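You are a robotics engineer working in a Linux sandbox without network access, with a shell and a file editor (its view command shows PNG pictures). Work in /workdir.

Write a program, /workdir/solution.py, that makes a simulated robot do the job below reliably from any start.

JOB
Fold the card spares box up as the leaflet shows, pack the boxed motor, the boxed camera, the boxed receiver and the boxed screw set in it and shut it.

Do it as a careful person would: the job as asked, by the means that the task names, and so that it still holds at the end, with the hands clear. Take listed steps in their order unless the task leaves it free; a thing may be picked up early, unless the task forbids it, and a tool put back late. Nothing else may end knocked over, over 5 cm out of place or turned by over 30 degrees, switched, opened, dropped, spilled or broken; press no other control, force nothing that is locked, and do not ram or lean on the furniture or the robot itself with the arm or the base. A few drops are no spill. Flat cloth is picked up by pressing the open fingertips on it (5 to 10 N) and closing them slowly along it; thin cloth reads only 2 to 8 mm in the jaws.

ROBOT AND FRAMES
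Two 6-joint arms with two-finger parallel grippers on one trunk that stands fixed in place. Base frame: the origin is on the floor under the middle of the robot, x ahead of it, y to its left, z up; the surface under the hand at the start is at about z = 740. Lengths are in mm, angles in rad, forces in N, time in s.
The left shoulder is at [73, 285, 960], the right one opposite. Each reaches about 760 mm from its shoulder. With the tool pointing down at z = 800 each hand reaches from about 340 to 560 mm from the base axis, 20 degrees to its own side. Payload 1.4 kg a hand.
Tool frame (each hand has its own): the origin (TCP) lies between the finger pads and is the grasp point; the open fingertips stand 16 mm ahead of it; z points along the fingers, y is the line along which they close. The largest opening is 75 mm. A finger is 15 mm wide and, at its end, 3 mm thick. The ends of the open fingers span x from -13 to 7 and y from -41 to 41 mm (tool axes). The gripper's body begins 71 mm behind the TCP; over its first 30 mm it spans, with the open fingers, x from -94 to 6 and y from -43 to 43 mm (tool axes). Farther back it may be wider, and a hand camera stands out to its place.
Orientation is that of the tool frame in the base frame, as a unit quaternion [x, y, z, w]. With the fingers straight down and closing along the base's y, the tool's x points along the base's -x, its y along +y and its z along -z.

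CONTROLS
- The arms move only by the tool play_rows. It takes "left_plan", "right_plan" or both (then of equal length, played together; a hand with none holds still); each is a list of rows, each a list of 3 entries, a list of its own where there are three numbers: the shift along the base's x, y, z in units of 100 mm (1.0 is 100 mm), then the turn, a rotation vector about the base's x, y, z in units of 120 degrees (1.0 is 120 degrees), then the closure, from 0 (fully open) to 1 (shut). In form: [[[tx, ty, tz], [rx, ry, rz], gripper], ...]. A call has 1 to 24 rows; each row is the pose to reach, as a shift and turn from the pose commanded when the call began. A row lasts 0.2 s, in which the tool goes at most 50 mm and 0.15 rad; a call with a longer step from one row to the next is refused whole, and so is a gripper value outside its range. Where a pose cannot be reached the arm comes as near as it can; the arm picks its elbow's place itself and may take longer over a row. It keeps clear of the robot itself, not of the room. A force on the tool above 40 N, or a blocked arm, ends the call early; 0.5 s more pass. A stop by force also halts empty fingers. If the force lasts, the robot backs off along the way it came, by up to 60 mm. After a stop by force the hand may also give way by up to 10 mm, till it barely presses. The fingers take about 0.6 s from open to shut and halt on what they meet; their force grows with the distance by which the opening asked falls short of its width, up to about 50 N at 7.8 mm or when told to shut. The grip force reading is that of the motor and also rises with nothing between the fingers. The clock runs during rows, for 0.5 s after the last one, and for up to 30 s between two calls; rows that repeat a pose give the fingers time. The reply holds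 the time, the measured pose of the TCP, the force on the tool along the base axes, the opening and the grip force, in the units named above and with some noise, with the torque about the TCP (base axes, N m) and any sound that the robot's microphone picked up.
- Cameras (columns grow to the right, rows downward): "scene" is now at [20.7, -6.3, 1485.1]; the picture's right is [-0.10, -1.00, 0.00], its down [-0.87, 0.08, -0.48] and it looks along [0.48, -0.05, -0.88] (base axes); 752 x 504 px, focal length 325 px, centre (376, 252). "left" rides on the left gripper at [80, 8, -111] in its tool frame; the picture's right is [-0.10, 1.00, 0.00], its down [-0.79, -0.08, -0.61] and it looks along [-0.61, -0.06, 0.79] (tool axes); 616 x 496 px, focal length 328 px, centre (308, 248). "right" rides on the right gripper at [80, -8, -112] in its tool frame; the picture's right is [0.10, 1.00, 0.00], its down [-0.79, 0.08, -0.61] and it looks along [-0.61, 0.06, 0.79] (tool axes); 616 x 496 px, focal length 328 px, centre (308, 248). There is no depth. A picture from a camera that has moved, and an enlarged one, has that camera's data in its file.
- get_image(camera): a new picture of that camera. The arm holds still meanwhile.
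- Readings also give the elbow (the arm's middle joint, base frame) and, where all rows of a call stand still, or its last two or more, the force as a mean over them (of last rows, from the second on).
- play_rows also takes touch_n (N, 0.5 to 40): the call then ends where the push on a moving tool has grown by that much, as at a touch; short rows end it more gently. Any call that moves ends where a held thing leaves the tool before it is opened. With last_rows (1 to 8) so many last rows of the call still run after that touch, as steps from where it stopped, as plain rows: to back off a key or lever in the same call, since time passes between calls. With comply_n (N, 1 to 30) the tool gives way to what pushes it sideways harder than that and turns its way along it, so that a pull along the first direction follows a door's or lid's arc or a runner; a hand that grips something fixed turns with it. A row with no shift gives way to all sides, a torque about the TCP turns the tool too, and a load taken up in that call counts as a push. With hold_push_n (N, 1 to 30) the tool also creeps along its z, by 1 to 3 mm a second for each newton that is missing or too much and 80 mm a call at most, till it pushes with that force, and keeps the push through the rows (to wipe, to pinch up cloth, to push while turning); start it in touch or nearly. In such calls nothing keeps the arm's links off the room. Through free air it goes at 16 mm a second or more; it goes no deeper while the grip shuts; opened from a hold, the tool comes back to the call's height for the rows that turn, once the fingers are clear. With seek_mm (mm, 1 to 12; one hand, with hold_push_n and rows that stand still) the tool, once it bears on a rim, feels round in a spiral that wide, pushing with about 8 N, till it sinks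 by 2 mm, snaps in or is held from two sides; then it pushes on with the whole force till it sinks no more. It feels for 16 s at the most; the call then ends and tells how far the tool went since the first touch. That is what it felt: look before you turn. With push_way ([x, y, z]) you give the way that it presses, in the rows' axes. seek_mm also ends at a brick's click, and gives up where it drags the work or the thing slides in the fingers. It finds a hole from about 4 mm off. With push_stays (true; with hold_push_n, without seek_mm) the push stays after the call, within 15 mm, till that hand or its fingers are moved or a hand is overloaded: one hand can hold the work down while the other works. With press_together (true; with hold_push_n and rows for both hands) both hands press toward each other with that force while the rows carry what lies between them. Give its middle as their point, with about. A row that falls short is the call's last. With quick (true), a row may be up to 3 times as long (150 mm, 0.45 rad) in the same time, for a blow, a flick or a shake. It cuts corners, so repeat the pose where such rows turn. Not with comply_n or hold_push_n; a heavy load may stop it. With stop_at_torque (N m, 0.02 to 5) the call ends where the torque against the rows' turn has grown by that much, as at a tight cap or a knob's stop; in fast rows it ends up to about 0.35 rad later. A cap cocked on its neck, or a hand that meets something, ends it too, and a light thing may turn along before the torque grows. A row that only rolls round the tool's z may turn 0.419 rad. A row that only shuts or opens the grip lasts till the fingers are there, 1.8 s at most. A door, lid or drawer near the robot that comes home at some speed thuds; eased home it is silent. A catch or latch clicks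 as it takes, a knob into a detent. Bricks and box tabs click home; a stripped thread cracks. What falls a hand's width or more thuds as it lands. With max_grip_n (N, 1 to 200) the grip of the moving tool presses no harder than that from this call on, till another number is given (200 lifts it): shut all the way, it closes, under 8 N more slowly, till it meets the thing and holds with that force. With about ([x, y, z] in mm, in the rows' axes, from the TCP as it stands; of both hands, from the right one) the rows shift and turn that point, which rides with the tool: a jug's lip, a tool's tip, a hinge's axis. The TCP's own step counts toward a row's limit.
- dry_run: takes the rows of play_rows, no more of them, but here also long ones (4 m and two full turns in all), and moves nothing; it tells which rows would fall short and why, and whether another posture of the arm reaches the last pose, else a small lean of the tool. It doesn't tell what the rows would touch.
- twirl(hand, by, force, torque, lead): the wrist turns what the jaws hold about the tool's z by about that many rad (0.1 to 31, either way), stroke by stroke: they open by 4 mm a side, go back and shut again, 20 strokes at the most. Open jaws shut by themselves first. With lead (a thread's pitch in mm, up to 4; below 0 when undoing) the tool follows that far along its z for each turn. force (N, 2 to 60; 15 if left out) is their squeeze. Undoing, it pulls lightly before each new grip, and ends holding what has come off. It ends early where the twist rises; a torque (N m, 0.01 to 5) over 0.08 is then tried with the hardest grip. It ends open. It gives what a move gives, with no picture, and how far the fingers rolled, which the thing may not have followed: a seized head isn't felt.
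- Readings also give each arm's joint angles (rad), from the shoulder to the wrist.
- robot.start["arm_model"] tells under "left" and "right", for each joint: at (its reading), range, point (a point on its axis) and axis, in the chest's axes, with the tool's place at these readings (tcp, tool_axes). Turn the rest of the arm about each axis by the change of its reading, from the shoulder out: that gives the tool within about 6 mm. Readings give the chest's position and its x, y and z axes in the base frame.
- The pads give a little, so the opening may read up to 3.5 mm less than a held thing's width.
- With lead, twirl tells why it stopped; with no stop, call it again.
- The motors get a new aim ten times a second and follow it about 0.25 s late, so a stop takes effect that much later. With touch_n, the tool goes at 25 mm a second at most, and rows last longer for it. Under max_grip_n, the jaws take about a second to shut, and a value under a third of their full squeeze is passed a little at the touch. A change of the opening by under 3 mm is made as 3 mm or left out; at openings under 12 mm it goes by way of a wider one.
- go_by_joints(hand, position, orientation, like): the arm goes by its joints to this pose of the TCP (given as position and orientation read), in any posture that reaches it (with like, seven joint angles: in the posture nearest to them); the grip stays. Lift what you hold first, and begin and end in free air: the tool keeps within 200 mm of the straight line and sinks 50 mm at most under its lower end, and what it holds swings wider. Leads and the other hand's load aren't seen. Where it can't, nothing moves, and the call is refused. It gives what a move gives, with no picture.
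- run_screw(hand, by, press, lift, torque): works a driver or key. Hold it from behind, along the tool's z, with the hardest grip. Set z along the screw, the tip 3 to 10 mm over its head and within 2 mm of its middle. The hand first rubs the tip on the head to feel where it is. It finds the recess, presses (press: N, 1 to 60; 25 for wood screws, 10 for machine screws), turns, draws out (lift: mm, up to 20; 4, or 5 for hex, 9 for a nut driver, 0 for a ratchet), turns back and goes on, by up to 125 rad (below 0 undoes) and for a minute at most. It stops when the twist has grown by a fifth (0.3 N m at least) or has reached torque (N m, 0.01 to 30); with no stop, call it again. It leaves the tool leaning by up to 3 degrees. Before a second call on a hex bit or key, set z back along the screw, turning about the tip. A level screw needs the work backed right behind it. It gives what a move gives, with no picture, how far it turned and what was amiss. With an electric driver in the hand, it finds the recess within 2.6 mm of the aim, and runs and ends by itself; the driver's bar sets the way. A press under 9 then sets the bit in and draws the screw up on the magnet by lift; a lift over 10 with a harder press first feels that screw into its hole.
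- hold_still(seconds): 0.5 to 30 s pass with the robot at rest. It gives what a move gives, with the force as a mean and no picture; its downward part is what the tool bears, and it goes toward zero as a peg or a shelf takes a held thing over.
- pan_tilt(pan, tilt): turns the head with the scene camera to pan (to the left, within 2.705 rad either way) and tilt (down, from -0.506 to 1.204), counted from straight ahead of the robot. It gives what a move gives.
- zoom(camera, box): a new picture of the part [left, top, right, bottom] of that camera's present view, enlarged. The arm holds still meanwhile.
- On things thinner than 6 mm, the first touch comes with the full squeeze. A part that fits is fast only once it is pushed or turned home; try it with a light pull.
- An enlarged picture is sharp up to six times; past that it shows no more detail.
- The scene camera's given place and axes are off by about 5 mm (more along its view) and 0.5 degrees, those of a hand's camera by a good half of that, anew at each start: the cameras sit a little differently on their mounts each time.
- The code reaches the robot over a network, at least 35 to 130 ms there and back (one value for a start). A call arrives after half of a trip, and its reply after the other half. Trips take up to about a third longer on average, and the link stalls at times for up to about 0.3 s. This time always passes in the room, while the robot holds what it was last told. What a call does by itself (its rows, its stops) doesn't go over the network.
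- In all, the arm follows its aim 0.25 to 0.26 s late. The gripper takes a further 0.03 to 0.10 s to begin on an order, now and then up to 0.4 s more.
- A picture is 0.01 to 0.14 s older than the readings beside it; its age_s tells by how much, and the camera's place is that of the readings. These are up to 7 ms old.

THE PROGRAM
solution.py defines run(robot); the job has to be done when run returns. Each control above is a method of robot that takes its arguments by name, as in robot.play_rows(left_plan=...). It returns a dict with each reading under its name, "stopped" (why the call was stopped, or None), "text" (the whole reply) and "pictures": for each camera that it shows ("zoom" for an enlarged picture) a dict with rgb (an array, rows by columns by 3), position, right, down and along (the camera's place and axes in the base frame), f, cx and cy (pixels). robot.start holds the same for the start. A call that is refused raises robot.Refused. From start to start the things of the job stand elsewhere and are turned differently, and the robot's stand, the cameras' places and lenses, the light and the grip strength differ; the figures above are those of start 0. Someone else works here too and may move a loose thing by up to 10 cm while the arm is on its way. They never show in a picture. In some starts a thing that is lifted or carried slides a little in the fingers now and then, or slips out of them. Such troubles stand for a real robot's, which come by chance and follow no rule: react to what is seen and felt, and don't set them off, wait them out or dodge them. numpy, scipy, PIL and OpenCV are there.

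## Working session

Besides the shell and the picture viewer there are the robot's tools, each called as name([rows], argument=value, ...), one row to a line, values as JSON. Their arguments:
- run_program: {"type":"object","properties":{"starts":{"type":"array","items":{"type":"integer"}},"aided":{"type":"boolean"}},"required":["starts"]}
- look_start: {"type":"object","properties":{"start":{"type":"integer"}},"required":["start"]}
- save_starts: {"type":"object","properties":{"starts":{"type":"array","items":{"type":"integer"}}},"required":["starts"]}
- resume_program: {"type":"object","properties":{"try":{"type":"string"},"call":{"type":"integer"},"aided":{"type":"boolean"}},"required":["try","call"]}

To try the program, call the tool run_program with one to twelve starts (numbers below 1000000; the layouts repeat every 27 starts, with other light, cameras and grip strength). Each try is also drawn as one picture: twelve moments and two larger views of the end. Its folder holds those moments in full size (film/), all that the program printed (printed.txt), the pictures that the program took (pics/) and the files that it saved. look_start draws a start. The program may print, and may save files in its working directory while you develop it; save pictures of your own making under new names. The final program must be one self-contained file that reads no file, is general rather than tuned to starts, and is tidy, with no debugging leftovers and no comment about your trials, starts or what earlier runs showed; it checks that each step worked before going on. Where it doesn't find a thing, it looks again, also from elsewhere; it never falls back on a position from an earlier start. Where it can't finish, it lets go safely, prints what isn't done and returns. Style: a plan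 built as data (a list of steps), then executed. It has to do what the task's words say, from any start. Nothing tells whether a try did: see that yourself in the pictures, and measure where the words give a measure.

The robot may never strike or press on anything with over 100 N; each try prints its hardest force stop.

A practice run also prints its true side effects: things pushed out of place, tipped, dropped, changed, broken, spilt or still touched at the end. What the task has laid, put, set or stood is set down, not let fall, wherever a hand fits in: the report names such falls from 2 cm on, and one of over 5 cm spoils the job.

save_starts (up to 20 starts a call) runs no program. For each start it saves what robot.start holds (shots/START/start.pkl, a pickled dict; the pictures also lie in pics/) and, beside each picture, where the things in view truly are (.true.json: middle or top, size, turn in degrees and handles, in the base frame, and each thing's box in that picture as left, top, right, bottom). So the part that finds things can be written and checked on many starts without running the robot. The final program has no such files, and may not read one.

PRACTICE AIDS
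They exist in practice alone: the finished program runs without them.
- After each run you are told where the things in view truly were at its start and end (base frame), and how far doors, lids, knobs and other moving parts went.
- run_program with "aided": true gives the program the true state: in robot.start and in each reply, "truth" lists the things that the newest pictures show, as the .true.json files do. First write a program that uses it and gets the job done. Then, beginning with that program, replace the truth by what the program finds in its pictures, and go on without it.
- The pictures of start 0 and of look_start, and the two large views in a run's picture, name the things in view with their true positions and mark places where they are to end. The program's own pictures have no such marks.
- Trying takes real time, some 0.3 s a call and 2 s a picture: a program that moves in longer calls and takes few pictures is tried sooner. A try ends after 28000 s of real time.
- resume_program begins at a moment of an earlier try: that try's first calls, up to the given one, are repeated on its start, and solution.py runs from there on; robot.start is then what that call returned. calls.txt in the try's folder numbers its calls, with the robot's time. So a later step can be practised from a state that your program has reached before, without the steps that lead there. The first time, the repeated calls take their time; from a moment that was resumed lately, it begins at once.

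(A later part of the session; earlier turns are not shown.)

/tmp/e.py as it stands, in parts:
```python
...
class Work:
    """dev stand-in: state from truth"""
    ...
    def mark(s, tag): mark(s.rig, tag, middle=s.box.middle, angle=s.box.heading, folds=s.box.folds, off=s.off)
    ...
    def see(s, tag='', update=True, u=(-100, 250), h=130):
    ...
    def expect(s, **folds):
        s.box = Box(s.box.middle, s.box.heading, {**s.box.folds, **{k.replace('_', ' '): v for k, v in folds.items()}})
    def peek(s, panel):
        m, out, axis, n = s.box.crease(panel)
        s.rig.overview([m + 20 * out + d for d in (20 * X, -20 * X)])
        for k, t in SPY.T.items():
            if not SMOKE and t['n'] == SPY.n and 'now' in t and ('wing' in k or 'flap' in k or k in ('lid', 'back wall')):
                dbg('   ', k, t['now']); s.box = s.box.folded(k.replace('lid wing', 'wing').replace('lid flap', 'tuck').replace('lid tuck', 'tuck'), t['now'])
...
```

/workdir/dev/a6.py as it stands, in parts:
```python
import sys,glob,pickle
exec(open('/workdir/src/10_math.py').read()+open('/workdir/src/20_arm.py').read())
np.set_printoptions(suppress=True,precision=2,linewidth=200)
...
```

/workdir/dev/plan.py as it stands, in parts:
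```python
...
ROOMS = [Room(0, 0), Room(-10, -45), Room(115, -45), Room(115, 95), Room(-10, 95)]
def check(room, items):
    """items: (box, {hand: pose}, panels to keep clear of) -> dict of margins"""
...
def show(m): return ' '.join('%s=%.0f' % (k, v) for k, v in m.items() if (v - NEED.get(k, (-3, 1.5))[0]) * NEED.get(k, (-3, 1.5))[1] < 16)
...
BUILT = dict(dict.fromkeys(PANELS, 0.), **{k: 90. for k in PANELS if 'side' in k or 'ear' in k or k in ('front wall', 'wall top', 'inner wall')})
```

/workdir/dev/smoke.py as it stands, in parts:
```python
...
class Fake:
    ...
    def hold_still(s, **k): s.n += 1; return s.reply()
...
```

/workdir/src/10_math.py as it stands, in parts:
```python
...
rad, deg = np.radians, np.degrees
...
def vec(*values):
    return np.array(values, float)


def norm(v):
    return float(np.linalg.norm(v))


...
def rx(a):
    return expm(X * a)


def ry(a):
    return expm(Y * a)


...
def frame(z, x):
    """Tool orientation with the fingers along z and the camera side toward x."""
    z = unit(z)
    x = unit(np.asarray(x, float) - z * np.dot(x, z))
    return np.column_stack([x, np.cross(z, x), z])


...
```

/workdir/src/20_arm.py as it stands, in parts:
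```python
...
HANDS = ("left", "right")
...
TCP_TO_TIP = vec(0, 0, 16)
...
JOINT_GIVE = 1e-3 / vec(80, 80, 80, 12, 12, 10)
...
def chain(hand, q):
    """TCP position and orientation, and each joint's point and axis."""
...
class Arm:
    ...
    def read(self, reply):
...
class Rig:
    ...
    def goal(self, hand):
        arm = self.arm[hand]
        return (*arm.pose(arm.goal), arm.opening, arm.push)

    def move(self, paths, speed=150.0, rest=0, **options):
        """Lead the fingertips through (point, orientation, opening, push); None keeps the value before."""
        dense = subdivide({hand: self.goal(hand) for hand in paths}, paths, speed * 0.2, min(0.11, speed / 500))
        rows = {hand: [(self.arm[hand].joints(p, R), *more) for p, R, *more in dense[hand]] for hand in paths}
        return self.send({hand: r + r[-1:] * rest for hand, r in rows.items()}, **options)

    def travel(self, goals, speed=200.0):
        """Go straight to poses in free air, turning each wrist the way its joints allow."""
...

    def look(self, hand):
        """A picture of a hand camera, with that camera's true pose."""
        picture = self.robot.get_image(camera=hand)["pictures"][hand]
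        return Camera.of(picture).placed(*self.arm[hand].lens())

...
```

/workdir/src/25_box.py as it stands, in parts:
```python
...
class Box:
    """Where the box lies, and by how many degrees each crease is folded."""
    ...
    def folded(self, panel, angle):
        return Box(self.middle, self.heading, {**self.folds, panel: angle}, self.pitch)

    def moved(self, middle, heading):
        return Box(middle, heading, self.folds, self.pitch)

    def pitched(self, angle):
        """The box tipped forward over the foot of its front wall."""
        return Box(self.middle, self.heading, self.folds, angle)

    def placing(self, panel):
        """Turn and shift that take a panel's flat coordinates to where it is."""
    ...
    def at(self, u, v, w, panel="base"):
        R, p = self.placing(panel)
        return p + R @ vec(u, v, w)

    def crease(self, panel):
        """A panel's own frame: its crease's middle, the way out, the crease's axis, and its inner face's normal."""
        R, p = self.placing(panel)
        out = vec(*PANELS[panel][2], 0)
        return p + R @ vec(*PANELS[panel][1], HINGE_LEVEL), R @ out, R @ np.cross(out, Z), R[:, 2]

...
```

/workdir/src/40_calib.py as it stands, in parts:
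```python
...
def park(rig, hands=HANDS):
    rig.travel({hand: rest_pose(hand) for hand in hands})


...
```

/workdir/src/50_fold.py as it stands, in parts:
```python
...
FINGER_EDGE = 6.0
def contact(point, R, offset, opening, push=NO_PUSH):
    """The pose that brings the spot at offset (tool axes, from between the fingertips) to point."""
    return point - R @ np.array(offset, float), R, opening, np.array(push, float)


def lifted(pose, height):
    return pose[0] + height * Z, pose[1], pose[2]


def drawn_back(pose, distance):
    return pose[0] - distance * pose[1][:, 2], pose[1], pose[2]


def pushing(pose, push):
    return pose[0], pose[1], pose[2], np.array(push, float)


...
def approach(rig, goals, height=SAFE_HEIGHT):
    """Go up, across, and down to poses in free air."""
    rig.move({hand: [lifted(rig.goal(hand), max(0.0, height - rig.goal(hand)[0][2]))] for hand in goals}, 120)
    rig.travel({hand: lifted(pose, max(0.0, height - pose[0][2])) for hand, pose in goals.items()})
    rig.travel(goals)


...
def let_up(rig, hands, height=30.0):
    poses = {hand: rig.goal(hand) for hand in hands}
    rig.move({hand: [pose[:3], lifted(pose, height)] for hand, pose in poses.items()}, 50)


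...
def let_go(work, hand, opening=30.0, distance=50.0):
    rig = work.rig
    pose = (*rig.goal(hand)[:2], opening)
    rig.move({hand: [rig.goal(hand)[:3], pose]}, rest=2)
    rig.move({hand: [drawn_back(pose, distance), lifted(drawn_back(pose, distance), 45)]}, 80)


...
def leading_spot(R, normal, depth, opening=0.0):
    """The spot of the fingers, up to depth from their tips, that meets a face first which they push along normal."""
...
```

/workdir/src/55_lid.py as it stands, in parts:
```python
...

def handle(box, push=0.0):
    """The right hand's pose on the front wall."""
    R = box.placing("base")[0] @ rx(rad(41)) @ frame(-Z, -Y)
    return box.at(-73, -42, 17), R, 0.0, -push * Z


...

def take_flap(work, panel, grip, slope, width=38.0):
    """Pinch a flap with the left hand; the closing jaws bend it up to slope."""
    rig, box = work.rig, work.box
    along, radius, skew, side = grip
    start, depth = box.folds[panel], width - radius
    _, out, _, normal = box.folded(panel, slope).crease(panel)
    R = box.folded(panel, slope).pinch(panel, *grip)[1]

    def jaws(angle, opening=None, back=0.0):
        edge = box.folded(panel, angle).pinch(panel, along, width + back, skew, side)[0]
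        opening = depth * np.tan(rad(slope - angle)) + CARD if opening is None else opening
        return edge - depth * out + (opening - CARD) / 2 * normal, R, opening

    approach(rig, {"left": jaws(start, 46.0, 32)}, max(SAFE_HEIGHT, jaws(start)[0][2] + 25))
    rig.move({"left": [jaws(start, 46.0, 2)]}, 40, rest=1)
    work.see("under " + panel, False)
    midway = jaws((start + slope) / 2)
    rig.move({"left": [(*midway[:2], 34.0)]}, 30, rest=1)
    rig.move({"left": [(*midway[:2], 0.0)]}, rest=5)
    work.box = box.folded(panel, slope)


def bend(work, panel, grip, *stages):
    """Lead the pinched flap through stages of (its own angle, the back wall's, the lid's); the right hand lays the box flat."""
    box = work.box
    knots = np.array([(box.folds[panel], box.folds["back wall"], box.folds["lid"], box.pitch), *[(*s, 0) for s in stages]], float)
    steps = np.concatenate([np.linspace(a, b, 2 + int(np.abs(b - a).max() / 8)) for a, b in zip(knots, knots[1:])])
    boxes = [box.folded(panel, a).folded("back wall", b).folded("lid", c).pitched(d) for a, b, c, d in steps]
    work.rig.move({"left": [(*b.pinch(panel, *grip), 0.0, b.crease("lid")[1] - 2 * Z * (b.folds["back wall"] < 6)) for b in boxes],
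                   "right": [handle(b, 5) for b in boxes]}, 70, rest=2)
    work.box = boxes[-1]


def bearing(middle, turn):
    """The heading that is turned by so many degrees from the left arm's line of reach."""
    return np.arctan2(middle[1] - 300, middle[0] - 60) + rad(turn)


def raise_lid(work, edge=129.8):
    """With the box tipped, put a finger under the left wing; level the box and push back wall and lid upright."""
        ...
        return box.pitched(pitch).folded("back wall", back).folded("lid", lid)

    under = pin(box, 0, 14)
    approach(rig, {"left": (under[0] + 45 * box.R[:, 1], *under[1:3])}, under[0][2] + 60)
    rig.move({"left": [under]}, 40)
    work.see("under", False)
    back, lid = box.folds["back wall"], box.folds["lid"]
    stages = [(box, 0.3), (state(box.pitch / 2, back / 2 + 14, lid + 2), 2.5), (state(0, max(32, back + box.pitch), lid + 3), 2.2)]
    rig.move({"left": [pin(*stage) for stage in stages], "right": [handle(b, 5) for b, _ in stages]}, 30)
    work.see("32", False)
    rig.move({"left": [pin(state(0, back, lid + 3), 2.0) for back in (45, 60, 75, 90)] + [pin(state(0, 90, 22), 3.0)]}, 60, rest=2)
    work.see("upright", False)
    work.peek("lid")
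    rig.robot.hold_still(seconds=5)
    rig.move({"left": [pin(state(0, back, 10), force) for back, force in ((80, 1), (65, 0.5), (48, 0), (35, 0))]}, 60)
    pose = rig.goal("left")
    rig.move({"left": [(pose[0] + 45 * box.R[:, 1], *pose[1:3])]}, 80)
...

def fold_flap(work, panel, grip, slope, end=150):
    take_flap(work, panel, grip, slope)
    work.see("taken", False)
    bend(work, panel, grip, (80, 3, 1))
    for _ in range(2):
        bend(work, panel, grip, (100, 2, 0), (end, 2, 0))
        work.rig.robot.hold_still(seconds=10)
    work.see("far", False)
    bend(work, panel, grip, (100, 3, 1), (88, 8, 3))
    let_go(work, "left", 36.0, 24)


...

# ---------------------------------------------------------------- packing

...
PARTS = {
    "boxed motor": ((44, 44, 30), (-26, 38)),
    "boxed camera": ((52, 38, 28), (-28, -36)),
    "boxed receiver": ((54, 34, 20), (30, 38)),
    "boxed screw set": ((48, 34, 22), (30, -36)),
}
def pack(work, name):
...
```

```bash
cd /workdir; cat src/30_vision.py src/40_calib.py dev/smoke.py dev/plan.py dev/off.py dev/m.py
```

```text
# ---------------------------------------------------------------- seeing the flat blank

HALF_OUTLINE = [
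    (303, 76.3), (265.5, 87.6), (265.5, 93.2), (259, 93.2), (245, 129.8), (169.3, 129.8), (152, 120.8),
    (139, 111), (130, 100), (128, 93.2), (122.7, 93.2), (122.7, 97.2), (73.3, 97.2), (73.3, 100.2),
    (126.2, 100.2), (126.2, 130.3), (106.5, 140.3), (73.3, 140.3), (73.3, 142.1), (-73.3, 142.1),
    (-73.3, 140.3), (-112.5, 140.3), (-132.7, 130.3), (-132.7, 100.2), (-73.3, 100.2), (-73.3, 98.3),
    (-123, 98.3), (-123, 94.4), (-172.4, 91.4), (-172.4, 71), (-175.4, 69.5), (-175.4, 37.5), (-172.4, 36)]
OUTLINE = np.array(HALF_OUTLINE + [(u, -v) for u, v in HALF_OUTLINE[::-1]])


class Camera:
    """A picture with the pinhole that took it; the columns of R are right, down and along."""

    def __init__(self, rgb, p, R, f, centre):
        self.rgb, self.p, self.R, self.f, self.centre = rgb, p, R, f, centre

    @classmethod
    def of(cls, picture):
        axes = np.column_stack([picture["right"], picture["down"], picture["along"]])
        return cls(np.asarray(picture["rgb"]), np.array(picture["position"], float), expm(logm(axes)),
                   float(picture["f"]), vec(picture["cx"], picture["cy"]))

    def placed(self, p, R):
        return Camera(self.rgb, p, R, self.f, self.centre)

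    def nudged(self, x):
        return self.placed(self.p + x[3:], expm(x[:3]) @ self.R)

    def project(self, points):
        local = (points - self.p) @ self.R
        return self.centre + self.f * local[..., :2] / np.maximum(local[..., 2:], 1.0)

    def plan_view(self, image, corner, size, scale, z):
        """The image as seen from above on the level z; rows run along x, columns along y."""
        x, y = np.meshgrid(*(c + np.arange(0, s, scale) for c, s in zip(corner, size)), indexing="ij")
        pixels = self.project(np.stack([x, y, np.full(x.shape, z)], -1)).astype(np.float32) - 0.5
        return cv2.remap(image, pixels[..., 0], pixels[..., 1], cv2.INTER_LINEAR, borderMode=cv2.BORDER_REPLICATE)

    def blocked(self):
        """Where the picture shows the black hands, with a margin."""
        value = cv2.blur(self.rgb.max(2), (3, 3))
        dark = (value < 0.36 * np.percentile(value, 97)).astype(np.uint8)
        return cv2.dilate(cv2.morphologyEx(dark, cv2.MORPH_OPEN, np.ones((7, 7))), np.ones((9, 9)))


def sample(image, pixels, order=1, outside=0.0):
    return map_coordinates(image, [pixels[..., 1] - 0.5, pixels[..., 0] - 0.5], order=order, cval=outside)


def outline_points(middle, angle):
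    """Points along the flat blank's rim, their outward normals, and which of them face a slit."""
    points, normals = [], []
    for a, b in zip(OUTLINE, np.roll(OUTLINE, -1, 0)):
        length = norm(b - a)
        along = (b - a) / length
        for t in np.linspace(1.5, length - 1.5, int(length / 3) if length > 8 else 0):
            points.append([*(a + t * along), CARD])
            normals.append([along[1], -along[0], 0])
    points, normals = np.array(points), np.array(normals)
    slit = (np.abs(np.abs(points[:, 1]) - 99) < 2.5) & (np.abs(normals[:, 1]) > 0.99)
    return points @ rz(angle).T + vec(*middle, TABLE), normals @ rz(angle).T, slit


def image_normals(camera, points, tangents, outward):
    pixels = camera.project(points)
    t = camera.project(points + tangents) - pixels
    n = np.stack([t[:, 1], -t[:, 0]], 1) / np.maximum(np.linalg.norm(t, axis=1), 1e-9)[:, None]
    return pixels, n * np.sign(np.sum(n * (camera.project(points + outward) - pixels), 1))[:, None]


def find_edges(image, blocked, pixels, normals, reach, least):
    """Offset along each normal to the steepest fall in brightness, and whether there is one."""
    steps = np.arange(-reach, reach + 0.1, 0.5)
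    spots = pixels[:, None] + normals[:, None] * steps[None, :, None]
    fall = -np.gradient(sample(image, spots), axis=1) * (1 - sample(blocked, spots, 0, 1))
    fall[:, [0, -1]] = 0
    row, best = np.arange(len(pixels)), np.clip(fall.argmax(1), 1, len(steps) - 2)
    a, b, c = fall[row, best - 1], fall[row, best], fall[row, best + 1]
    offset = steps[best] + 0.25 * np.clip((a - c) / (a - 2 * b + c - 1e-9), -2, 2)
    return offset, (b > least) & (a > 0) & (c > 0)


def robust_step(jacobian, offsets, prior, wide, narrow):
    """Least squares that gives outliers less and less say; also the information matrix."""
    x = np.zeros(jacobian.shape[1])
    for scale in np.geomspace(wide, narrow, 8):
        weight = (1 + ((offsets - jacobian @ x) / scale) ** 2) ** -1.5
        information = jacobian.T @ (jacobian * weight[:, None]) + prior
        x = np.linalg.solve(information, jacobian.T @ (weight * offsets))
    return x, information


def log_blue(camera, blur):
    return cv2.GaussianBlur(np.log(camera.rgb[..., 2].astype(np.float32) + 15), (0, 0), blur)


def search_blank(camera):
    """Rough middle and heading of the flat blank in a picture of the scene camera."""
    scale, corner, half = 3.0, vec(-120, -560), 112
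    view = camera.plan_view(log_blue(camera, 1.0), corner, (1110, 1350), scale, TABLE + CARD)
    view = np.clip(view, np.percentile(view, 99) - 0.75, None)
    best = (-np.inf, None, None)
    for angle in rad(np.arange(-60, 61, 2.5)):
        inside = np.zeros((2 * half + 1, 2 * half + 1), np.float32)
        polygon = OUTLINE @ rz(angle)[:2, :2].T / scale + half
        cv2.fillPoly(inside, [np.round(polygon[:, ::-1]).astype(np.int32)], 1)
        template = inside - cv2.GaussianBlur(inside, (0, 0), 4)
        _, score, _, (col, row) = cv2.minMaxLoc(cv2.matchTemplate(view, template, cv2.TM_CCORR))
        if score > best[0]:
            best = (score, corner + scale * vec(row + half, col + half), angle)
    return best[1:]


def search_camera(camera, pivot, middle, angle):
    """Rough pose of a hand camera that may be turned by some degrees about the fingertips."""
    points, normals, slit = outline_points(middle, angle)
    points, normals = points[~slit][::3], normals[~slit][::3]
    image, blocked = log_blue(camera, 1.5), camera.blocked()
    random = np.random.default_rng(0)
    mean, spread = np.zeros(6), np.diag(np.r_[rad([4.5, 4.5, 3]), 8, 8, 6] ** 2)

    def candidate(x):
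        return camera.placed(pivot + expm(x[:3]) @ (camera.p - pivot) + x[3:], expm(x[:3]) @ camera.R)

    for gap in (14, 10, 7, 5, 3.5):
        pairs = np.array([points - gap * normals, points + gap * normals])
        tried = random.multivariate_normal(mean, spread, 1200)
        pixels = np.array([candidate(x).project(pairs) for x in tried])
        value, seen = sample(image, pixels, 0), sample(blocked, pixels, 0, 1).max(1) == 0
        score = np.sum(seen * (np.clip(value[:, 0] - value[:, 1], 0, 0.35) - 0.1), 1)
        elite = tried[np.argsort(-score)[:40]]
        mean, spread = elite.mean(0), 1.5 * np.cov(elite.T)
    return candidate(mean)


def fit_camera(camera, middle, angle, reaches=(14, 9, 6, 4, 3, 3)):
    """Camera pose that lays the blank's rim on its edges, its covariance and the count of hits."""
    points, normals, slit = outline_points(middle, angle)
    tangents, blocked = np.cross(Z, normals), camera.blocked()
    coarse = log_blue(camera, 2.0)
    fine = cv2.GaussianBlur(camera.rgb[..., 2].astype(np.float32), (0, 0), 0.7)
    probes = np.diag([1e-4] * 3 + [1e-2] * 3)
    for reach in reaches:
        pixels, n = image_normals(camera, points, tangents, normals)
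        if reach > 6:
            offsets, found = find_edges(coarse, blocked, pixels, n, reach, 0.015)
            found &= ~slit
        else:
            offsets, found = find_edges(fine, blocked, pixels, n, reach, 4.0)
        jacobian = np.stack([np.sum((camera.nudged(d).project(points) - pixels) * n, 1) / d.sum() for d in probes], 1)
        x, information = robust_step(jacobian[found], offsets[found], np.diag([1.0] * 3 + [1e-3] * 3),
                                     reach / 2, max(reach / 15, 0.4))
        camera = camera.nudged(x)
    hits = int(np.sum(np.abs(offsets - jacobian @ x)[found] < 0.6))
    return camera, np.linalg.inv(information), hits


# ---------------------------------------------------------------- finding the blank, calibrating the arms

# Wrist pitch, swing and roll (degrees) of the views from which a hand looks at the blank.
CALIBRATION_VIEWS = [(85, 0, 0), (75, 25, 60), (55, -15, 100), (95, -25, 45), (60, 0, 0), (95, 25, -45),
                     (55, 15, -100), (75, -25, -60), (90, 0, -90), (70, 20, 0), (90, 0, 90), (70, -20, 0)]


def rest_pose(hand):
    return vec(300, 345 * SIDE[hand], 985), ry(rad(-12)) @ DOWN, 0.0


def park(rig, hands=HANDS):
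    rig.travel({hand: rest_pose(hand) for hand in hands})


def blank_corners(middle, angle, margin=25):
    grown = OUTLINE + margin * np.sign(OUTLINE)
    return np.c_[grown, np.zeros(len(grown))] @ rz(angle).T + vec(*middle, TABLE)


def find_blank(rig):
    """Middle and heading of the flat blank; levels the scene camera on it."""
    wide = rig.overview([(x, y, TABLE) for x in (120, 820) for y in (-250, 500)])
    middle, angle = search_blank(wide)
    close = rig.overview(blank_corners(middle, angle))
    fitted, _, hits = fit_camera(close, middle, angle)
    if hits < 250:
        return None
    rig.scene = rig.scene.placed(fitted.p, fitted.R)
    return middle, angle


def viewpoint(arm, target, pitch, swing, roll):
    """A pose with these wrist angles from which the hand camera sees target, or None."""
    toward = unit((target - arm.base) * vec(1, 1, 0))
    R = rz(np.arctan2(toward[1], toward[0])) @ ry(rad(pitch)) @ rz(rad(swing)) @ rx(rad(roll)) @ TOOL_AT_ZERO
    sight = R @ arm.mount[1] @ unit([0, -0.22, 1])
    offset = R @ (arm.mount[0] - TCP_TO_TIP)
    if sight[2] > -0.35:
        return None
    tip = target - sight * (105 + offset[2]) / -sight[2] - offset
    for retreat in range(0, 200, 15):
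        if slack(arm.joints(tip - retreat * toward, R)) > 0.15:
            return tip - retreat * toward, R, 0.0
    return None


def fit_arm(arm, views):
    """Adapt the arm's errors to views of (joint readings, camera pose, covariance); their misfits."""
    whiteners = []
    for q, p, _, covariance in views:
        _, _, points, axes = chain(arm.hand, q)
        play = np.c_[axes, np.cross(axes, p - points)].T * rad([0.1, 0.04, 0.05, 0.1, 0.1, 0.1])
        floor = np.diag(np.r_[rad([0.05] * 3), 0.2, 0.2, 0.2] ** 2)
        whiteners.append(np.linalg.inv(np.linalg.cholesky(covariance + play @ play.T + floor)))

    def misfits(x):
        rows = []
        for (q, p, R, _), whitener in zip(views, whiteners):
            lens_p, lens_R = arm.lens(q, arm.ERROR_MEAN + x * arm.ERROR_SPREAD)
            rows.append(whitener @ np.r_[logm(lens_R @ R.T), lens_p - p])
        return np.array(rows)

    x = (arm.error - arm.ERROR_MEAN) / arm.ERROR_SPREAD
    x = least_squares(lambda x: np.r_[misfits(x).ravel(), x], x, loss="soft_l1", f_scale=2.0, max_nfev=15).x
    arm.error = arm.ERROR_MEAN + x * arm.ERROR_SPREAD
    return np.sqrt(np.mean(misfits(x) ** 2, 1))


def calibrate(rig, hand, middle, angle):
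    """Look at the flat blank from several sides to learn where the fingertips truly are."""
    arm, views = rig.arm[hand], []
    target = vec(*middle, TABLE) + rz(angle) @ vec(10, 0, 0)
    for angles in CALIBRATION_VIEWS:
        pose = viewpoint(arm, target, *angles)
        if pose is None:
            continue
        rig.travel({hand: pose})
        camera = rig.look(hand)
        if len(views) < 2:
            camera = search_camera(camera, arm.pose()[0], middle, angle)
        camera, covariance, hits = fit_camera(camera, middle, angle)
        dbg("view", hand, angles, hits, "lag", arm.pose()[0] - pose[0], deg(arm.q - arm.goal))
        if hits > 110 and np.sqrt(covariance.diagonal()[3:].max()) < 3:
            views.append((arm.q, camera.p, camera.R, covariance))
            misfit = fit_arm(arm, views)
            if len(views) >= 8:
                break
    park(rig, [hand])
    if len(views) < 5 or np.median(misfit) > 2.5:
        raise Failed("the %s hand's camera could not be set against the blank" % hand)
    dbg(hand, "misfit", misfit, "err", deg(arm.error[:9]), arm.error[9:12], arm.error[15:18], "band", deg(arm.band), deg(arm.bias))


"""kinematic smoke test of solution.py: exceptions, joint limits, hand-hand / plate clearances"""
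import sys, os, pickle, json, numpy as np
sys.path.insert(0, '/workdir'); os.chdir('/tmp')
import solution as S
def spheres(h, q, o):
    p, R, pts, _ = S.chain(h, q); L = []
    for z in (0, 15, 30, 45, 60, 72, 85):
        for x in np.linspace(max(-94, -6 - .93 * z), 6, 2 + z // 15):
            for k in (-1, 1): L.append((x, k * min(45, o / 2 + 3 + .12 * z + .0016 * z * z), -z, 0))
    L += [(x, y, z, 0) for x in (-94, -68, -42, -16, 10) for y in (-45, -22, 0, 22, 45) for z in (-87, -110)]
    L += [(-44, 0, z, 29) for z in (-125, -150)] + [(80, 8 * S.SIDE[h], -127, 17), (20, 0, -135, 6), (50, 0, -131, 6)]
    L = np.array(L, float); W = np.c_[p + (L[:, :3] + [0, 0, 16]) @ R.T, L[:, 3]]
    return np.r_[W, links(h, q)]
def links(h, q):
    p, R, pts, ax = S.chain(h, q); sh, el, fa, wr = pts[1:5]; f = S.unit(fa - el)
    R2 = np.column_stack([f, ax[1], np.cross(f, ax[1])]) @ S.ry(np.arctan2(60, 245))
    L = [(wr, 42), (wr + 60 * S.SIDE[h] * ax[4], 38), (fa, 46)] + [(el + R2 @ S.vec(x, 0, 60), r) for x, r in ((180, 36), (120, 36), (65, 40), (10, 45))] + [(sh + t * (el - sh), r) for t, r in ((1, 56), (.75, 52), (.5, 42))]
    return np.array([[*a, r] for a, r in L])
class Fake:
    class Refused(Exception): pass
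    def __init__(s):
        s.start = pickle.load(open('/workdir/shots/1/start.pkl', 'rb')); s.n = 0; s.rows = 0; s.warn = {}
        st = pickle.loads(S.zlib.decompress(S.base64.b64decode(S.STATE))) if S.STATE else None
        s.aim = {h: st['arms'][h]['aim'] if st else S.Arm(h, s.start).aim for h in S.HANDS}; s.w = {h: 0. for h in S.HANDS}; s.n = st['n'] if st else 0
        s.q = {h: S.inverse(h, *s.aim[h]) for h in S.HANDS}; s.goals = {h: [] for h in S.HANDS}
    def reply(s):
        r = dict(stopped=None, text='', pictures={}, t=0.)
        for h in S.HANDS:
            q = s.q[h]; r.update({h + '_joint angles': np.insert(q, 2, 0), h + '_position': S.chain(h, q)[0], h + '_width': max(2, s.w[h]), h + '_force': [0, 0, 0], h + '_torque': [0, 0, 0], h + '_finger_force': 0})
        return r
    def note(s, key, value, info=''):
        f = sys._getframe(); names = []
        while f:
            if f.f_code.co_filename.endswith('solution.py') and f.f_code.co_name not in ('call', 'send', 'move', 'travel', 'run'): names.append(f.f_code.co_name)
            f = f.f_back
        key = (key, '<'.join(names[:3]))
        if key not in s.warn or value < s.warn[key][0]: s.warn[key] = (value, s.n, info)
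    def check(s, q, tag):
        B = {h: spheres(h, q[h], s.w[h]) for h in S.HANDS}; a, b = B['left'], B['right']
        D = np.linalg.norm(a[:, None, :3] - b[None, :, :3], axis=2) - a[:, None, 3] - b[None, :, 3]; d = D.min()
        nm = lambda i: ['upper', 'elbow', 'elbow', 'fa4', 'fa3', 'fa2', 'fa1', 'pitchlink', 'motor', 'wrist', 'stalk', 'stalk', 'cam', 'cyl', 'cyl'][len(a) - 1 - i] if len(a) - 1 - i < 15 else 'body' if len(a) - 1 - i < 65 else 'finger'
        if d < 25: s.note('hands' + tag, d, '/'.join(map(nm, np.unravel_index(D.argmin(), D.shape))))
        for h in S.HANDS:
            c = B[h][:-3]; d = (np.hypot(np.maximum(c[:, 0] - 147, 0), np.maximum(c[:, 2] - 893, 0)) - c[:, 3]).min()
            if d < 20: s.note('plate ' + h + tag, d)
            d = np.maximum([388, 398, 0] - c[:, :3], c[:, :3] - [900, 900, 872]); d = (np.linalg.norm(np.maximum(d, 0), axis=1) - c[:, 3]).min()
            if d < 20 and not tag: s.note('tub ' + h, d)
            d = (c[30:, 2] - c[30:, 3]).min() - 740
            if d < 10 and not tag: s.note('table ' + h, d)
    def send(s, rows):
        for i in range(len(next(iter(rows.values())))):
            for h in rows:
                q = s.q[h] = rows[h][i][0]; s.w[h] = rows[h][i][1]; m = np.minimum(q - S.JOINT_LOW, S.JOINT_HIGH - q)
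                if m.min() < .06: s.note('limit %s j%d' % (h, m.argmin()), S.deg(m.min()), np.round(S.chain(h, q)[0]))
            s.check(s.q, '')
    def play_rows(s, **k):
        n = max(len(k.get(h + '_plan', [])) for h in S.HANDS); s.rows += n; start = dict(s.aim)
        for i in range(n):
            for h in S.HANDS:
                if h + '_plan' in k:
                    t, r, _ = k[h + '_plan'][i]; s.aim[h] = (start[h][0] + 100 * np.array(t), S.expm(np.array(r) * S.rad(120)) @ start[h][1])
            s.check({h: S.inverse(h, *s.aim[h]) for h in S.HANDS}, ' aim')
        s.n += 1; return s.reply()
    def hold_still(s, **k): s.n += 1; return s.reply()
    def get_image(s, camera): s.n += 1; return dict(text='', pictures={camera: s.start['pictures'][camera]})
    def zoom(s, camera, box): s.n += 1; return dict(text='', pictures={'zoom': s.start['pictures'][camera]})
f = Fake(); send = S.Rig.send
def spy(rig, rows, **o): f.send(rows); return send(rig, rows, **o)
S.Rig.send = spy; S.SMOKE = [float(a) for a in sys.argv[1:]] or True
S.run(f)
for (k, where), (v, n, info) in f.warn.items(): print('%s %.0f call %d %s %s' % (k, v, n, where, info))
t = open('/tmp/out.txt').read()
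print('\n'.join([l[:150] for l in t[t.index('Traceback'):].split('\n') if l.strip() and l.strip()[0] not in '~^'][-9:]) if 'Traceback' in t else 'smoke ok', f.n, 'calls', f.rows, 'rows')
exec(open('/workdir/dev/off.py').read())
def hull(o):
    L = []
    for z in (0, 8, 16, 24, 32, 40, 48, 56, 64, 72, 85):
        for x in np.linspace(max(-94, -6 - .93 * z), 6, 2 + z // 12):
            for k in (-1, 1): L.append((x, k * min(45, o / 2 + 3 + .12 * z + .0016 * z * z), -z, 0))
    L += [(x, y, z, 0) for x in (-94, -68, -42, -16, 10) for y in (-25, 0, 25) for z in (-87, -110)]
    L += [(x, y, z, 0) for x in (-72, -44, -16) for y in (-45, 45) for z in (-87, -110)]
    L += [(-44, 0, z, 29) for z in (-125, -150)] + [(80, 0, -127, 19), (20, 0, -135, 6), (50, 0, -131, 6)]
    return np.array(L, float)
HULL = {}
def body(h, pose):
    q, s = ik(h, pose); o = round(pose[2]) if len(pose) > 2 else 0
    L = HULL.setdefault(o, hull(o)) if o not in HULL else HULL[o]; pts = chain(h, q)[2]
    W = np.c_[pose[0] + L[:, :3] @ pose[1].T, L[:, 3]]
    return np.r_[W, links(h, q)], s, -np.r_[L[:, 2], [-200] * 10]
def boxdist(c, lo, hi):
    d = np.maximum(np.array(lo) - c[:, :3], c[:, :3] - np.array(hi)); return (np.linalg.norm(np.maximum(d, 0), axis=1) + np.minimum(d.max(1), 0) - c[:, 3]).min()
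def panel_dist(box, panel, c):
    R, p = box.placing(panel); l = (c[:, :3] - p) @ R; P = np.array(PANELS[panel][3], float); e = np.roll(P, -1, 0) - P
    n = np.c_[e[:, 1], -e[:, 0]] / np.linalg.norm(e, axis=1)[:, None]; n *= np.sign(np.sum(n * (P - P.mean(0)), 1))[:, None]
    out = ((l[:, None, :2] - P[None]) * n[None]).sum(2).max(1)
    return out, l[:, 2] - 1.5
class Room:
    def __init__(s, dx=0, dy=0): s.tray = vec(339 + dx, -173 + dy); s.edge = 160 + dx; s.tub = vec(388 + dx, 398 + dy); s.leaf = 704 + dx
    def clear(s, c):
        return dict(tub=boxdist(c, (*s.tub, 0), (900, 900, 872)), tray=boxdist(c, (*(s.tray - 85), 0), (*(s.tray + 85), 775)), leaf=s.leaf - (c[:, 0] + c[:, 3]).max(), plate=boxdist(c[:-3], (-500, -500, 800), (147, 500, 893)))
    def box(s, b):
        P = np.array([b.at(u, v, 0) for u in (-78, 0, 78) for v in (-99, 99)]); c = np.c_[P, np.zeros(6)]; c[:, 2] = 745
        Q = np.array([[*b.at(*uv, 0, k), 0] for k in ('lid', 'tuck', 'left wing', 'right wing') for uv in PANELS[k][3]]); d = s.clear(Q)
        return dict(btray=min(d['tray'], boxdist(c, (*(s.tray - 108), 0), (*(s.tray + 108), 775))), bedge=P[:, 0].min() - s.edge + 10, btub=d['tub'], bleaf=d['leaf'])
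ROOMS = [Room(0, 0), Room(-10, -45), Room(115, -45), Room(115, 95), Room(-10, 95)]
def check(room, items):
    """items: (box, {hand: pose}, panels to keep clear of) -> dict of margins"""
    m = {}
    def put(k, v): m[k] = min(m.get(k, 999), v)
    for box, poses, panels in items:
        B = {}
        for h, p in poses.items():
            c, s, depth = body(h, p); B[h] = c; put('slack' + h[0], s)
            for k, v in room.clear(c).items(): put(k, v)
            put('table', (c[depth > 30, 2] - c[depth > 30, 3]).min() - 740)
            for k in panels.get(h, ()):
                out, n = panel_dist(box, k, c[depth > 20]); put(k, (np.hypot(np.maximum(out, 0), n) - c[depth > 20, 3]).min() if k not in panels.get('signed', ()) else (np.maximum(out, n) - c[depth > 20, 3]).min())
        if len(B) == 2:
            a, b = (np.r_[B[h][:-15:3], B[h][-15:]] for h in HANDS); put('hands', (np.linalg.norm(a[:, None, :3] - b[None, :, :3], axis=2) - a[:, None, 3] - b[None, :, 3]).min())
        for k, v in room.box(box).items(): put(k, v)
    return m
NEED = dict(slackl=(0, 1), slackr=(0, 1), hands=(20, .5), tub=(5, .5), tray=(0, .8), leaf=(10, .5), plate=(0, .8), table=(0, 1), btray=(0, 1), bedge=(0, 1), btub=(0, .5), bleaf=(10, .5))
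def score(m): return min((v - NEED.get(k, (-3, 1.5))[0]) * NEED.get(k, (-3, 1.5))[1] for k, v in m.items())
def show(m): return ' '.join('%s=%.0f' % (k, v) for k, v in m.items() if (v - NEED.get(k, (-3, 1.5))[0]) * NEED.get(k, (-3, 1.5))[1] < 16)
def opt(f, lo, hi, n=60, it=9, seed=0):
    r = np.random.default_rng(seed); lo, hi = np.array(lo, float), np.array(hi, float); X_ = r.uniform(lo, hi, (3 * n, len(lo))); best = (-999, None)
    for i in range(it):
        s = np.array([score(f(x)) for x in X_]); o = np.argsort(-s)
        if s[o[0]] > best[0]: best = (s[o[0]], X_[o[0]])
        E = np.r_[X_[o[:n // 6]], [best[1]]]; X_ = np.clip(r.multivariate_normal((E.mean(0) + best[1]) / 2, 1.5 * np.cov(E.T) + np.diag((hi - lo) * .01) ** 2, n), lo, hi)
    return best
BUILT = dict(dict.fromkeys(PANELS, 0.), **{k: 90. for k in PANELS if 'side' in k or 'ear' in k or k in ('front wall', 'wall top', 'inner wall')})
"""offline helpers"""
import glob, numpy as np
np.set_printoptions(suppress=True, precision=1, linewidth=200)
src=''.join(open(f).read() for f in sorted(glob.glob('/workdir/src/*.py')))
def dbg(*a): pass
exec(src)
def sl(h,tip,R):
    q=inverse(h,tip-R@TCP_TO_TIP,R); m=np.minimum(q-JOINT_LOW,JOINT_HIGH-q); return deg(m.min()), int(m.argmin())
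import sys as _s, types as _t
_m=_t.ModuleType('solution'); _m.__dict__.update(globals()); _s.modules['solution']=_m; S=_m
_src=open('/workdir/dev/smoke.py').read(); exec(_src[_src.index('def spheres'):_src.index('class Fake')])
def ik(h,pose):
    p=pose[0]-pose[1]@TCP_TO_TIP; q=inverse(h,p,pose[1]); s=deg(slack(q))
    return q,(s if norm(chain(h,q)[0]-p)<1 else -10-norm(chain(h,q)[0]-p)/3)
def margins(poses):
    """poses: {hand: pose} -> (slack deg, hands mm, plate mm, table mm)"""
    B={};s=99;pl=99;tb=99
    for h,p in poses.items():
        q,m=ik(h,p); s=min(s,m); c=B[h]=spheres(h,q,p[2] if len(p)>2 else 0)
        pl=min(pl,(np.hypot(np.maximum(c[:,0]-147,0),np.maximum(c[:,2]-893,0))-c[:,3]).min()); tb=min(tb,(c[30:,2]-c[30:,3]).min()-740)
    d=199
    if len(B)==2:
        a,b=B['left'],B['right']; d=(np.linalg.norm(a[:,None,:3]-b[None,:,:3],axis=2)-a[:,None,3]-b[None,:,3]).min()
    return np.array([s,d,pl,tb])
def worst(L): return np.min([margins(p) for p in L],0)
def merit(m): return min(m[0],(m[1]-15)*.7,m[2]*.8,m[3])
#!/usr/bin/env python3
"""montage: m.py RUN cols width names..."""
import sys, glob
from PIL import Image, ImageDraw
run=sorted(glob.glob('/workdir/runs/%s*'%('' if sys.argv[1]=='last' else sys.argv[1])),key=lambda p:int(p.split('/')[-1].split('_')[0]))[-1]
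cols=int(sys.argv[2]); w=int(sys.argv[3]); fs=[]
for n in sys.argv[4:] or ['*']:
    if n.startswith('f'): fs+=sorted(glob.glob(run+'/film/%s*.png'%n[1:]))
    elif '-' in n and n[0].isdigit():
        a,b=map(int,n.split('-')); fs+=[f for f in sorted(glob.glob(run+'/pics/*.png')) if a<=int(f.split('/')[-1].split('_')[0])<=b]
    elif n.isdigit(): fs+=sorted(glob.glob(run+'/pics/%03d_*.png'%int(n)))
    elif n.startswith('/'): fs+=sorted(glob.glob(run+n))
    else: fs+=[f for f in sorted(glob.glob(run+'/pics/*%s*.png'%n)) if '/000_' not in f]
ims=[Image.open(f).convert('RGB') for f in fs]
h=int(w*min(i.height/i.width for i in ims))
W=Image.new('RGB',(w*cols,h*((len(ims)+cols-1)//cols)))
for k,(f,i) in enumerate(zip(fs,ims)):
    s=min(w/i.width,h/i.height); i=i.resize((int(i.width*s),int(i.height*s)),Image.LANCZOS)
    d=ImageDraw.Draw(i); t=f.split('/')[-1][:-4]; d.rectangle([0,0,6*len(t)+4,12],fill='black'); d.text((2,0),t,fill='yellow')
    W.paste(i,((k%cols)*w,(k//cols)*h))
W.save('/workdir/pics/m.png'); print(run,len(ims),W.size)
```

```bash
cd /workdir; python3 - <<'EOF'
import re
p='src/55_lid.py'; s=open(p).read()
a=s.index('def handle('); b=s.index('def take_flap(')
s=s[:a]+'''def handle(box, grasp, push=0.0):
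    """The right hand's pose on the front wall; grasp is its place along the wall and its lean."""
    R = box.placing("base")[0] @ rx(rad(grasp[1])) @ frame(-Z, -Y)
    return box.at(-73, grasp[0], 17), R, 0.0, -push * Z


def take_box(work, grasp):
    rig, box, work.grasp = work.rig, work.box, grasp
    pose = (*handle(box, grasp)[:2], 40.0)
    approach(rig, {"right": drawn_back(pose, 50)})
    rig.move({"right": [pose]}, 50)
    rig.move({"right": [(*pose[:2], 0.0)]}, rest=4)


def carry_box(work, middle, heading, pitch=0.0):
    box = work.box
    path = [box.moved(box.middle + t * (middle - box.middle), box.heading + t * (heading - box.heading))
            for t in np.linspace(0, 1, 5)]
    work.box = path[-1].pitched(pitch)
    work.rig.move({"right": [lifted(handle(b.pitched(2), work.grasp), 3) for b in path] + [handle(work.box, work.grasp, 4)]}, 50, rest=2)


'''+s[b:]
s=s.replace('[handle(b, 5) for b in boxes]','[handle(b, work.grasp, 5) for b in boxes]').replace('[handle(b, 5) for b, _ in stages]','[handle(b, work.grasp, 5) for b, _ in stages]')
a=s.index('def fold_flap('); b=s.index('# ---------------------------------------------------------------- packing')
s=s[:a]+'''def fold_flap(work, panel, grip, slope, end, times, stays):
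    take_flap(work, panel, grip, slope)
    work.see("taken", False)
    bend(work, panel, grip, (80, 3, 1))
    for _ in range(times):
        bend(work, panel, grip, (100, 2, 0), (end, 2, 0))
        if times > 1:
            work.rig.robot.hold_still(seconds=10)
    work.see("far", False)
    bend(work, panel, grip, (100, 3, 1), (stays, 8, 3))
    let_go(work, "left", 36.0, 24)


def shut_lid(work):
    rig, box = work.rig, work.box

    def hook(back, lid, push=(0, 0), gap=0.0):
        there = box.folded("back wall", back).folded("lid", lid)
        lean = np.interp(back + lid, (50, 115, 135, 155), (19, 35, 25, 3))
        R = box.R @ ry(-rad(lean)) @ rx(-rad(35)) @ frame(-Z, Y)
        slope = rad(max(back + lid, 90 + lean))
        point = there.at(266.5, 52, 0, "lid") - 24 * box.R @ vec(np.cos(slope), 0, np.sin(slope)) + gap * box.R[:, 0]
        spot = (FINGER_EDGE, 3.5 * np.sign(R[:, 1] @ -box.R[:, 0]), 0)
        return contact(point, R, spot, 0.0, box.R @ vec(-push[0], 0, -push[1]))

    def tip(R, lid, tuck, panel, u, v, push, gap):
        there = box.folded("back wall", 88).folded("lid", lid).folded("tuck", tuck)
        spot = leading_spot(R, there.crease(panel)[3], 0)
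        return contact(there.at(u, v, -gap, panel), R, spot, 0.0, box.R @ vec(push[0], 0, -push[1]))

    def backing(lid, push, gap=0.0):
        return tip(box.R @ rx(-rad(25)) @ frame(-Z, Y), lid, 0, "lid", 140, 0, push, gap)

    def thumb(lid, tuck, push, gap=0.0):
        R = box.R @ ry(-rad(25)) @ rx(rad(38)) @ frame(-Z, -Y)
        return tip(R, lid, tuck, "tuck", 289, -18, push, gap)

    def presser(lid, force, gap=0.0):
        R = box.R @ ry(-rad(15)) @ rx(rad(30)) @ frame(-Z, -Y)
        return tip(R, lid, 0, "lid", 250, -18, (0, force), gap)

    back, lid, tuck = box.folds["back wall"], box.folds["lid"], box.folds["tuck"]
    take_box(work, (-48, 44))
    rig.move({"right": [handle(box, work.grasp, 4)]})
    behind = hook(back, lid, gap=14)
    approach(rig, {"left": behind[:3]}, behind[0][2] + 50)
    rig.move({"left": [hook(back, lid), hook(60, lid + 2, (1, 0)), hook(75, lid + 4, (1.5, 0)), hook(90, lid + 4, (2, 0.5)),
                       hook(90, 18, (1.2, 2))]}, 50, rest=2)
    work.see("110", False)
    let_go(work, "right", 24.0, 70)
    rig.move({"left": [hook(*stage) for stage in ((90, 30, (1, 3)), (90, 44, (1, 3)), (90, 58, (0.8, 2.2)))]}, 40, rest=2)
    work.see("148")
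    work.mark("low")
    lid = work.box.folds["lid"] + work.box.folds["back wall"] - 88
    above = thumb(lid, tuck, (0, 0), 20)
    rig.travel({"right": (above[0] + box.R @ vec(-10, -15, 10), *above[1:3])})
    rig.move({"right": [above, thumb(lid, tuck, (0, 0)), thumb(lid + 2, tuck + 8, (0.6, 2))]}, 30, rest=2)
    work.see("thumb", False)
    rig.move({"left": [drawn_back(rig.goal("left"), 25)]}, 50)
    rig.travel({"left": lifted(backing(lid + 2, (0, 0)), 45)})
    work.see("alone", False)
    rig.move({"left": [lifted(backing(lid + 2, (0, 0)), 10)] + [backing(lid + 2, (0, f)) for f in (0, 1.5, 3, 4.5, 6)]}, 30, rest=1)
    work.see("backed", False)
    for lid, tuck, push, back_push in ((lid + 3, 80, (3.5, 2.5), (-2.5, 9)), (68, 95, (6, 2.5), (-4.5, 12)), (70, 104, (7.5, 2), (-5.5, 13))):
        rig.move({"left": [backing(lid, back_push)], "right": [thumb(lid, tuck, push)]}, 15, rest=3)
        work.see("tuck %d" % tuck, False)
    for _ in range(3):
        force = rig.make_up("right", 4.0)
        rig.move({"left": [backing(70, (-0.75 * force @ box.R[:, 0], 13))], "right": [pushing(rig.goal("right"), force)]}, 15, rest=3)
        work.see("make up %s" % (box.R.T @ force), False)
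    push = (force @ box.R[:, 0], -force[2])
    for lid, tuck, more in ((75, 104, 0), (79, 101, 0.5), (82, 98, 1.5)):
        rig.move({"left": [backing(lid, (-0.75 * push[0], 14))], "right": [thumb(lid, tuck, (push[0], push[1] + more))]}, 15, rest=3)
        work.see("down %d" % lid, False)
    work.mark("in")
    rig.move({"left": [backing(82, (-2, 17)), backing(82, (0, 18))], "right": [thumb(82, 95, (2, 1)), lifted(thumb(82, 95, (0, 0), 12), 4)]}, 20, rest=2)
    work.see("off", False)
    rig.move({"right": [lifted(rig.goal("right"), 32), presser(78, 0, 12)]}, 60)
    rig.move({"right": [presser(82, 1), presser(88, 4), presser(92, 7), presser(93, 12)]}, 20, rest=3)
    work.see("home", False)
    work.mark("home")
    rig.robot.hold_still(seconds=20)
    let_up(rig, HANDS, 80)
    work.box = box.folded("back wall", 90).folded("lid", 90)


'''+s[b:]
s=s.replace('''    "boxed motor": ((44, 44, 30), (-26, 38)),
    "boxed camera": ((52, 38, 28), (-28, -36)),
    "boxed receiver": ((54, 34, 20), (30, 38)),
    "boxed screw set": ((48, 34, 22), (30, -36)),''','''    "boxed receiver": ((54, 34, 20), (36, 38)),
    "boxed screw set": ((48, 34, 22), (36, -36)),
    "boxed motor": ((44, 44, 30), (-20, 38)),
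    "boxed camera": ((52, 38, 28), (-20, -36)),''')
open(p,'w').write(s)
p='src/20_arm.py'; s=open(p).read()
s=s.replace('''    def look(self, hand):''','''    def make_up(self, hand, most):
        """The push that should take the fingertips the rest of the way to their goal; at most so much more."""
        arm = self.arm[hand]
        p, R, points, axes = chain(hand, arm.goal)
        levers = np.cross(axes, p + R @ TCP_TO_TIP - points)
        more = 0.7 * np.linalg.solve(levers.T @ (JOINT_GIVE[:, None] * levers), self.goal(hand)[0] - arm.pose()[0])
        return arm.push + more * min(1.0, most / max(norm(more), 1e-9))

    def look(self, hand):''')
open(p,'w').write(s)
EOF
cat > dev/e4.py <<'EOF'
def experiment(rig, st):
    ONLY[:] = ['back wall', 'lid', 'wing', 'tuck']
    w = Work(rig, st); w.grasp = (-42, 41)
    def look(tag, panel): park(rig, ['left']); w.see(tag); w.peek(panel); w.mark(tag)
    def lift(): return max(0, 14 - w.box.folds['back wall'] - .6 * w.box.folds['lid']) * .46
    def regrip(g): let_go(w, 'right', 40, 30); w.see(); take_box(w, g)
    regrip((-12, 30)); carry_box(w, vec(325, 85), rad(46)); w.see('placed'); w.peek('lid')
    fold_flap(w, 'tuck', (58, 20, -40, -1), 25, 108, 1, 62); w.expect(tuck=56); look('tuck', 'tuck')
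    carry_box(w, vec(345, 200), bearing(vec(345, 200), 15)); regrip((-55, 46))
    carry_box(w, vec(345, 245), bearing(vec(345, 245), 2), lift()); w.see('placed')
    fold_flap(w, 'right wing', (15, 20, 26, 1), 50, 150, 2, 88); look('rwing', 'right wing')
    carry_box(w, vec(350, 110), bearing(vec(350, 110), 20), lift()); w.see('placed')
    fold_flap(w, 'left wing', (0, 20, -28, -1), 50, 150, 2, 88); look('lwing', 'left wing'); w.peek('tuck')
    carry_box(w, vec(350, 80), rad(-4), 12); w.see('placed')
    raise_lid(w, 93.2); park(rig, ['left']); carry_box(w, vec(378, 125), rad(0)); let_go(w, 'right', 40); park(rig); look('open', 'lid')
    for name in PARTS: pack(w, name)
    park(rig); look('packed', 'tuck')
    shut_lid(w); park(rig); w.see('shut'); rig.robot.hold_still(seconds=20); w.see('shut', True, (-60, 60), 50); w.mark('shut')
EOF
dev/go dev/e4.py 038 raised
```

```text
hands 13 call 351 approach<take_flap<fold_flap cam/motor
hands 19 call 353 take_flap<fold_flap<experiment elbow/motor
table left 6 call 359 bend<fold_flap<experiment 
hands -9 call 495 shut_lid<experiment pitchlink/body
hands aim -3 call 495 shut_lid<experiment pitchlink/body
smoke ok 525 calls 1372 rowsresume 038_start1 311
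```

```bash
cd /workdir; grep -n "" /tmp/out.txt | tail -40 | cut -c1-150; cat > /tmp/t.py <<'EOF'
exec(open('/workdir/dev/plan.py').read())
def poses(x):
    bx,by,hd,lv,ll,lf,rv,rl,rf=x
    box=Box(vec(bx,by),rad(hd),dict(BUILT,**{'left wing':88,'right wing':88,'tuck':56}))
    def tip(R, lid, tuck, panel, u, v):
        there = box.folded("back wall", 88).folded("lid", lid).folded("tuck", tuck)
        return contact(there.at(u, v, 0, panel), R, leading_spot(R, there.crease(panel)[3], 0), 0.0)
    b=lambda lid: box.folded('back wall',88).folded('lid',lid)
    hook=tip(box.R@ry(-rad(lf))@rx(-rad(ll))@frame(-Z,Y),60,0,'lid',243,lv)
    R=box.R @ ry(-rad(rf)) @ rx(rad(rl)) @ frame(-Z, -Y)
    back=tip(box.R@rx(-rad(25))@frame(-Z,Y),62,0,'lid',140,0)
    return [(b(60),dict(left=hook,right=tip(R,60,56,'tuck',289,rv)),{}),(b(62),dict(left=back,right=tip(R,62,64,'tuck',289,rv)),{}),(b(80),dict(left=back,right=tip(R,82,98,'tuck',289,rv)),{})]
for x in [(378,125,0,52,35,10,-18,38,25),(378,125,0,60,40,0,-25,40,25),(378,125,0,60,45,0,-25,45,25),(378,125,0,65,45,10,-30,45,25),(378,125,-10,60,45,0,-25,45,25),(378,125,10,60,45,0,-25,45,25),(400,125,0,60,45,-5,-25,45,25),(378,160,0,60,45,0,-25,45,25),(378,90,0,60,45,0,-25,45,25)]:
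    m=check(ROOMS[0],poses(x)); print(x,'hands %.0f'%m['hands'],show(m))
EOF
python3 /tmp/t.py
```

```text
1:MARK tuck call 339
2:MARK rwing call 371
3:MARK lwing call 394
4:MARK open call 418
5:MARK packed call 470
6:MARK low call 485
7:MARK in call 514
8:MARK home call 519
9:MARK shut call 525
(378, 125, 0, 52, 35, 10, -18, 38, 25) hands 46 hands=46
(378, 125, 0, 60, 40, 0, -25, 40, 25) hands 77 
(378, 125, 0, 60, 45, 0, -25, 45, 25) hands 81 
(378, 125, 0, 65, 45, 10, -30, 45, 25) hands 89 
(378, 125, -10, 60, 45, 0, -25, 45, 25) hands 81 
(378, 125, 10, 60, 45, 0, -25, 45, 25) hands 81 
(400, 125, 0, 60, 45, -5, -25, 45, 25) hands 81 
(378, 160, 0, 60, 45, 0, -25, 45, 25) hands 81 tub=32
(378, 90, 0, 60, 45, 0, -25, 45, 25) hands 81 
```

```bash
cd /workdir; python3 - <<'EOF'
p='src/55_lid.py'; s=open(p).read()
s=s.replace('''    work.see("148")
''','''    work.box = box.folded("back wall", 90).folded("lid", 58)
    work.see("148")
''')
open(p,'w').write(s)
EOF
dev/go dev/e4.py 038 raised
```

```text
hands 13 call 351 approach<take_flap<fold_flap cam/motor
hands 19 call 353 take_flap<fold_flap<experiment elbow/motor
table left 6 call 359 bend<fold_flap<experiment 
hands 20 call 489 shut_lid<experiment body/body
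hands aim 5 call 503 shut_lid<experiment body/finger
smoke ok 522 calls 1296 rows
resume 038_start1 311
```

```bash
cd /workdir; sed -i 's/tip(box.R @ rx(-rad(25)) @ frame(-Z, Y), lid, 0, "lid", 140, 0, push, gap)/tip(box.R @ ry(rad(8)) @ rx(-rad(30)) @ frame(-Z, Y), lid, 0, "lid", 140, 8, push, gap)/; s/"tuck", 289, -18, push/"tuck", 289, -24, push/' src/55_lid.py; dev/go dev/e4.py 038 raised
```

```text
hands 13 call 351 approach<take_flap<fold_flap cam/motor
hands 19 call 353 take_flap<fold_flap<experiment elbow/motor
table left 6 call 359 bend<fold_flap<experiment 
smoke ok 522 calls 1296 rowsresume 038_start1 311
```

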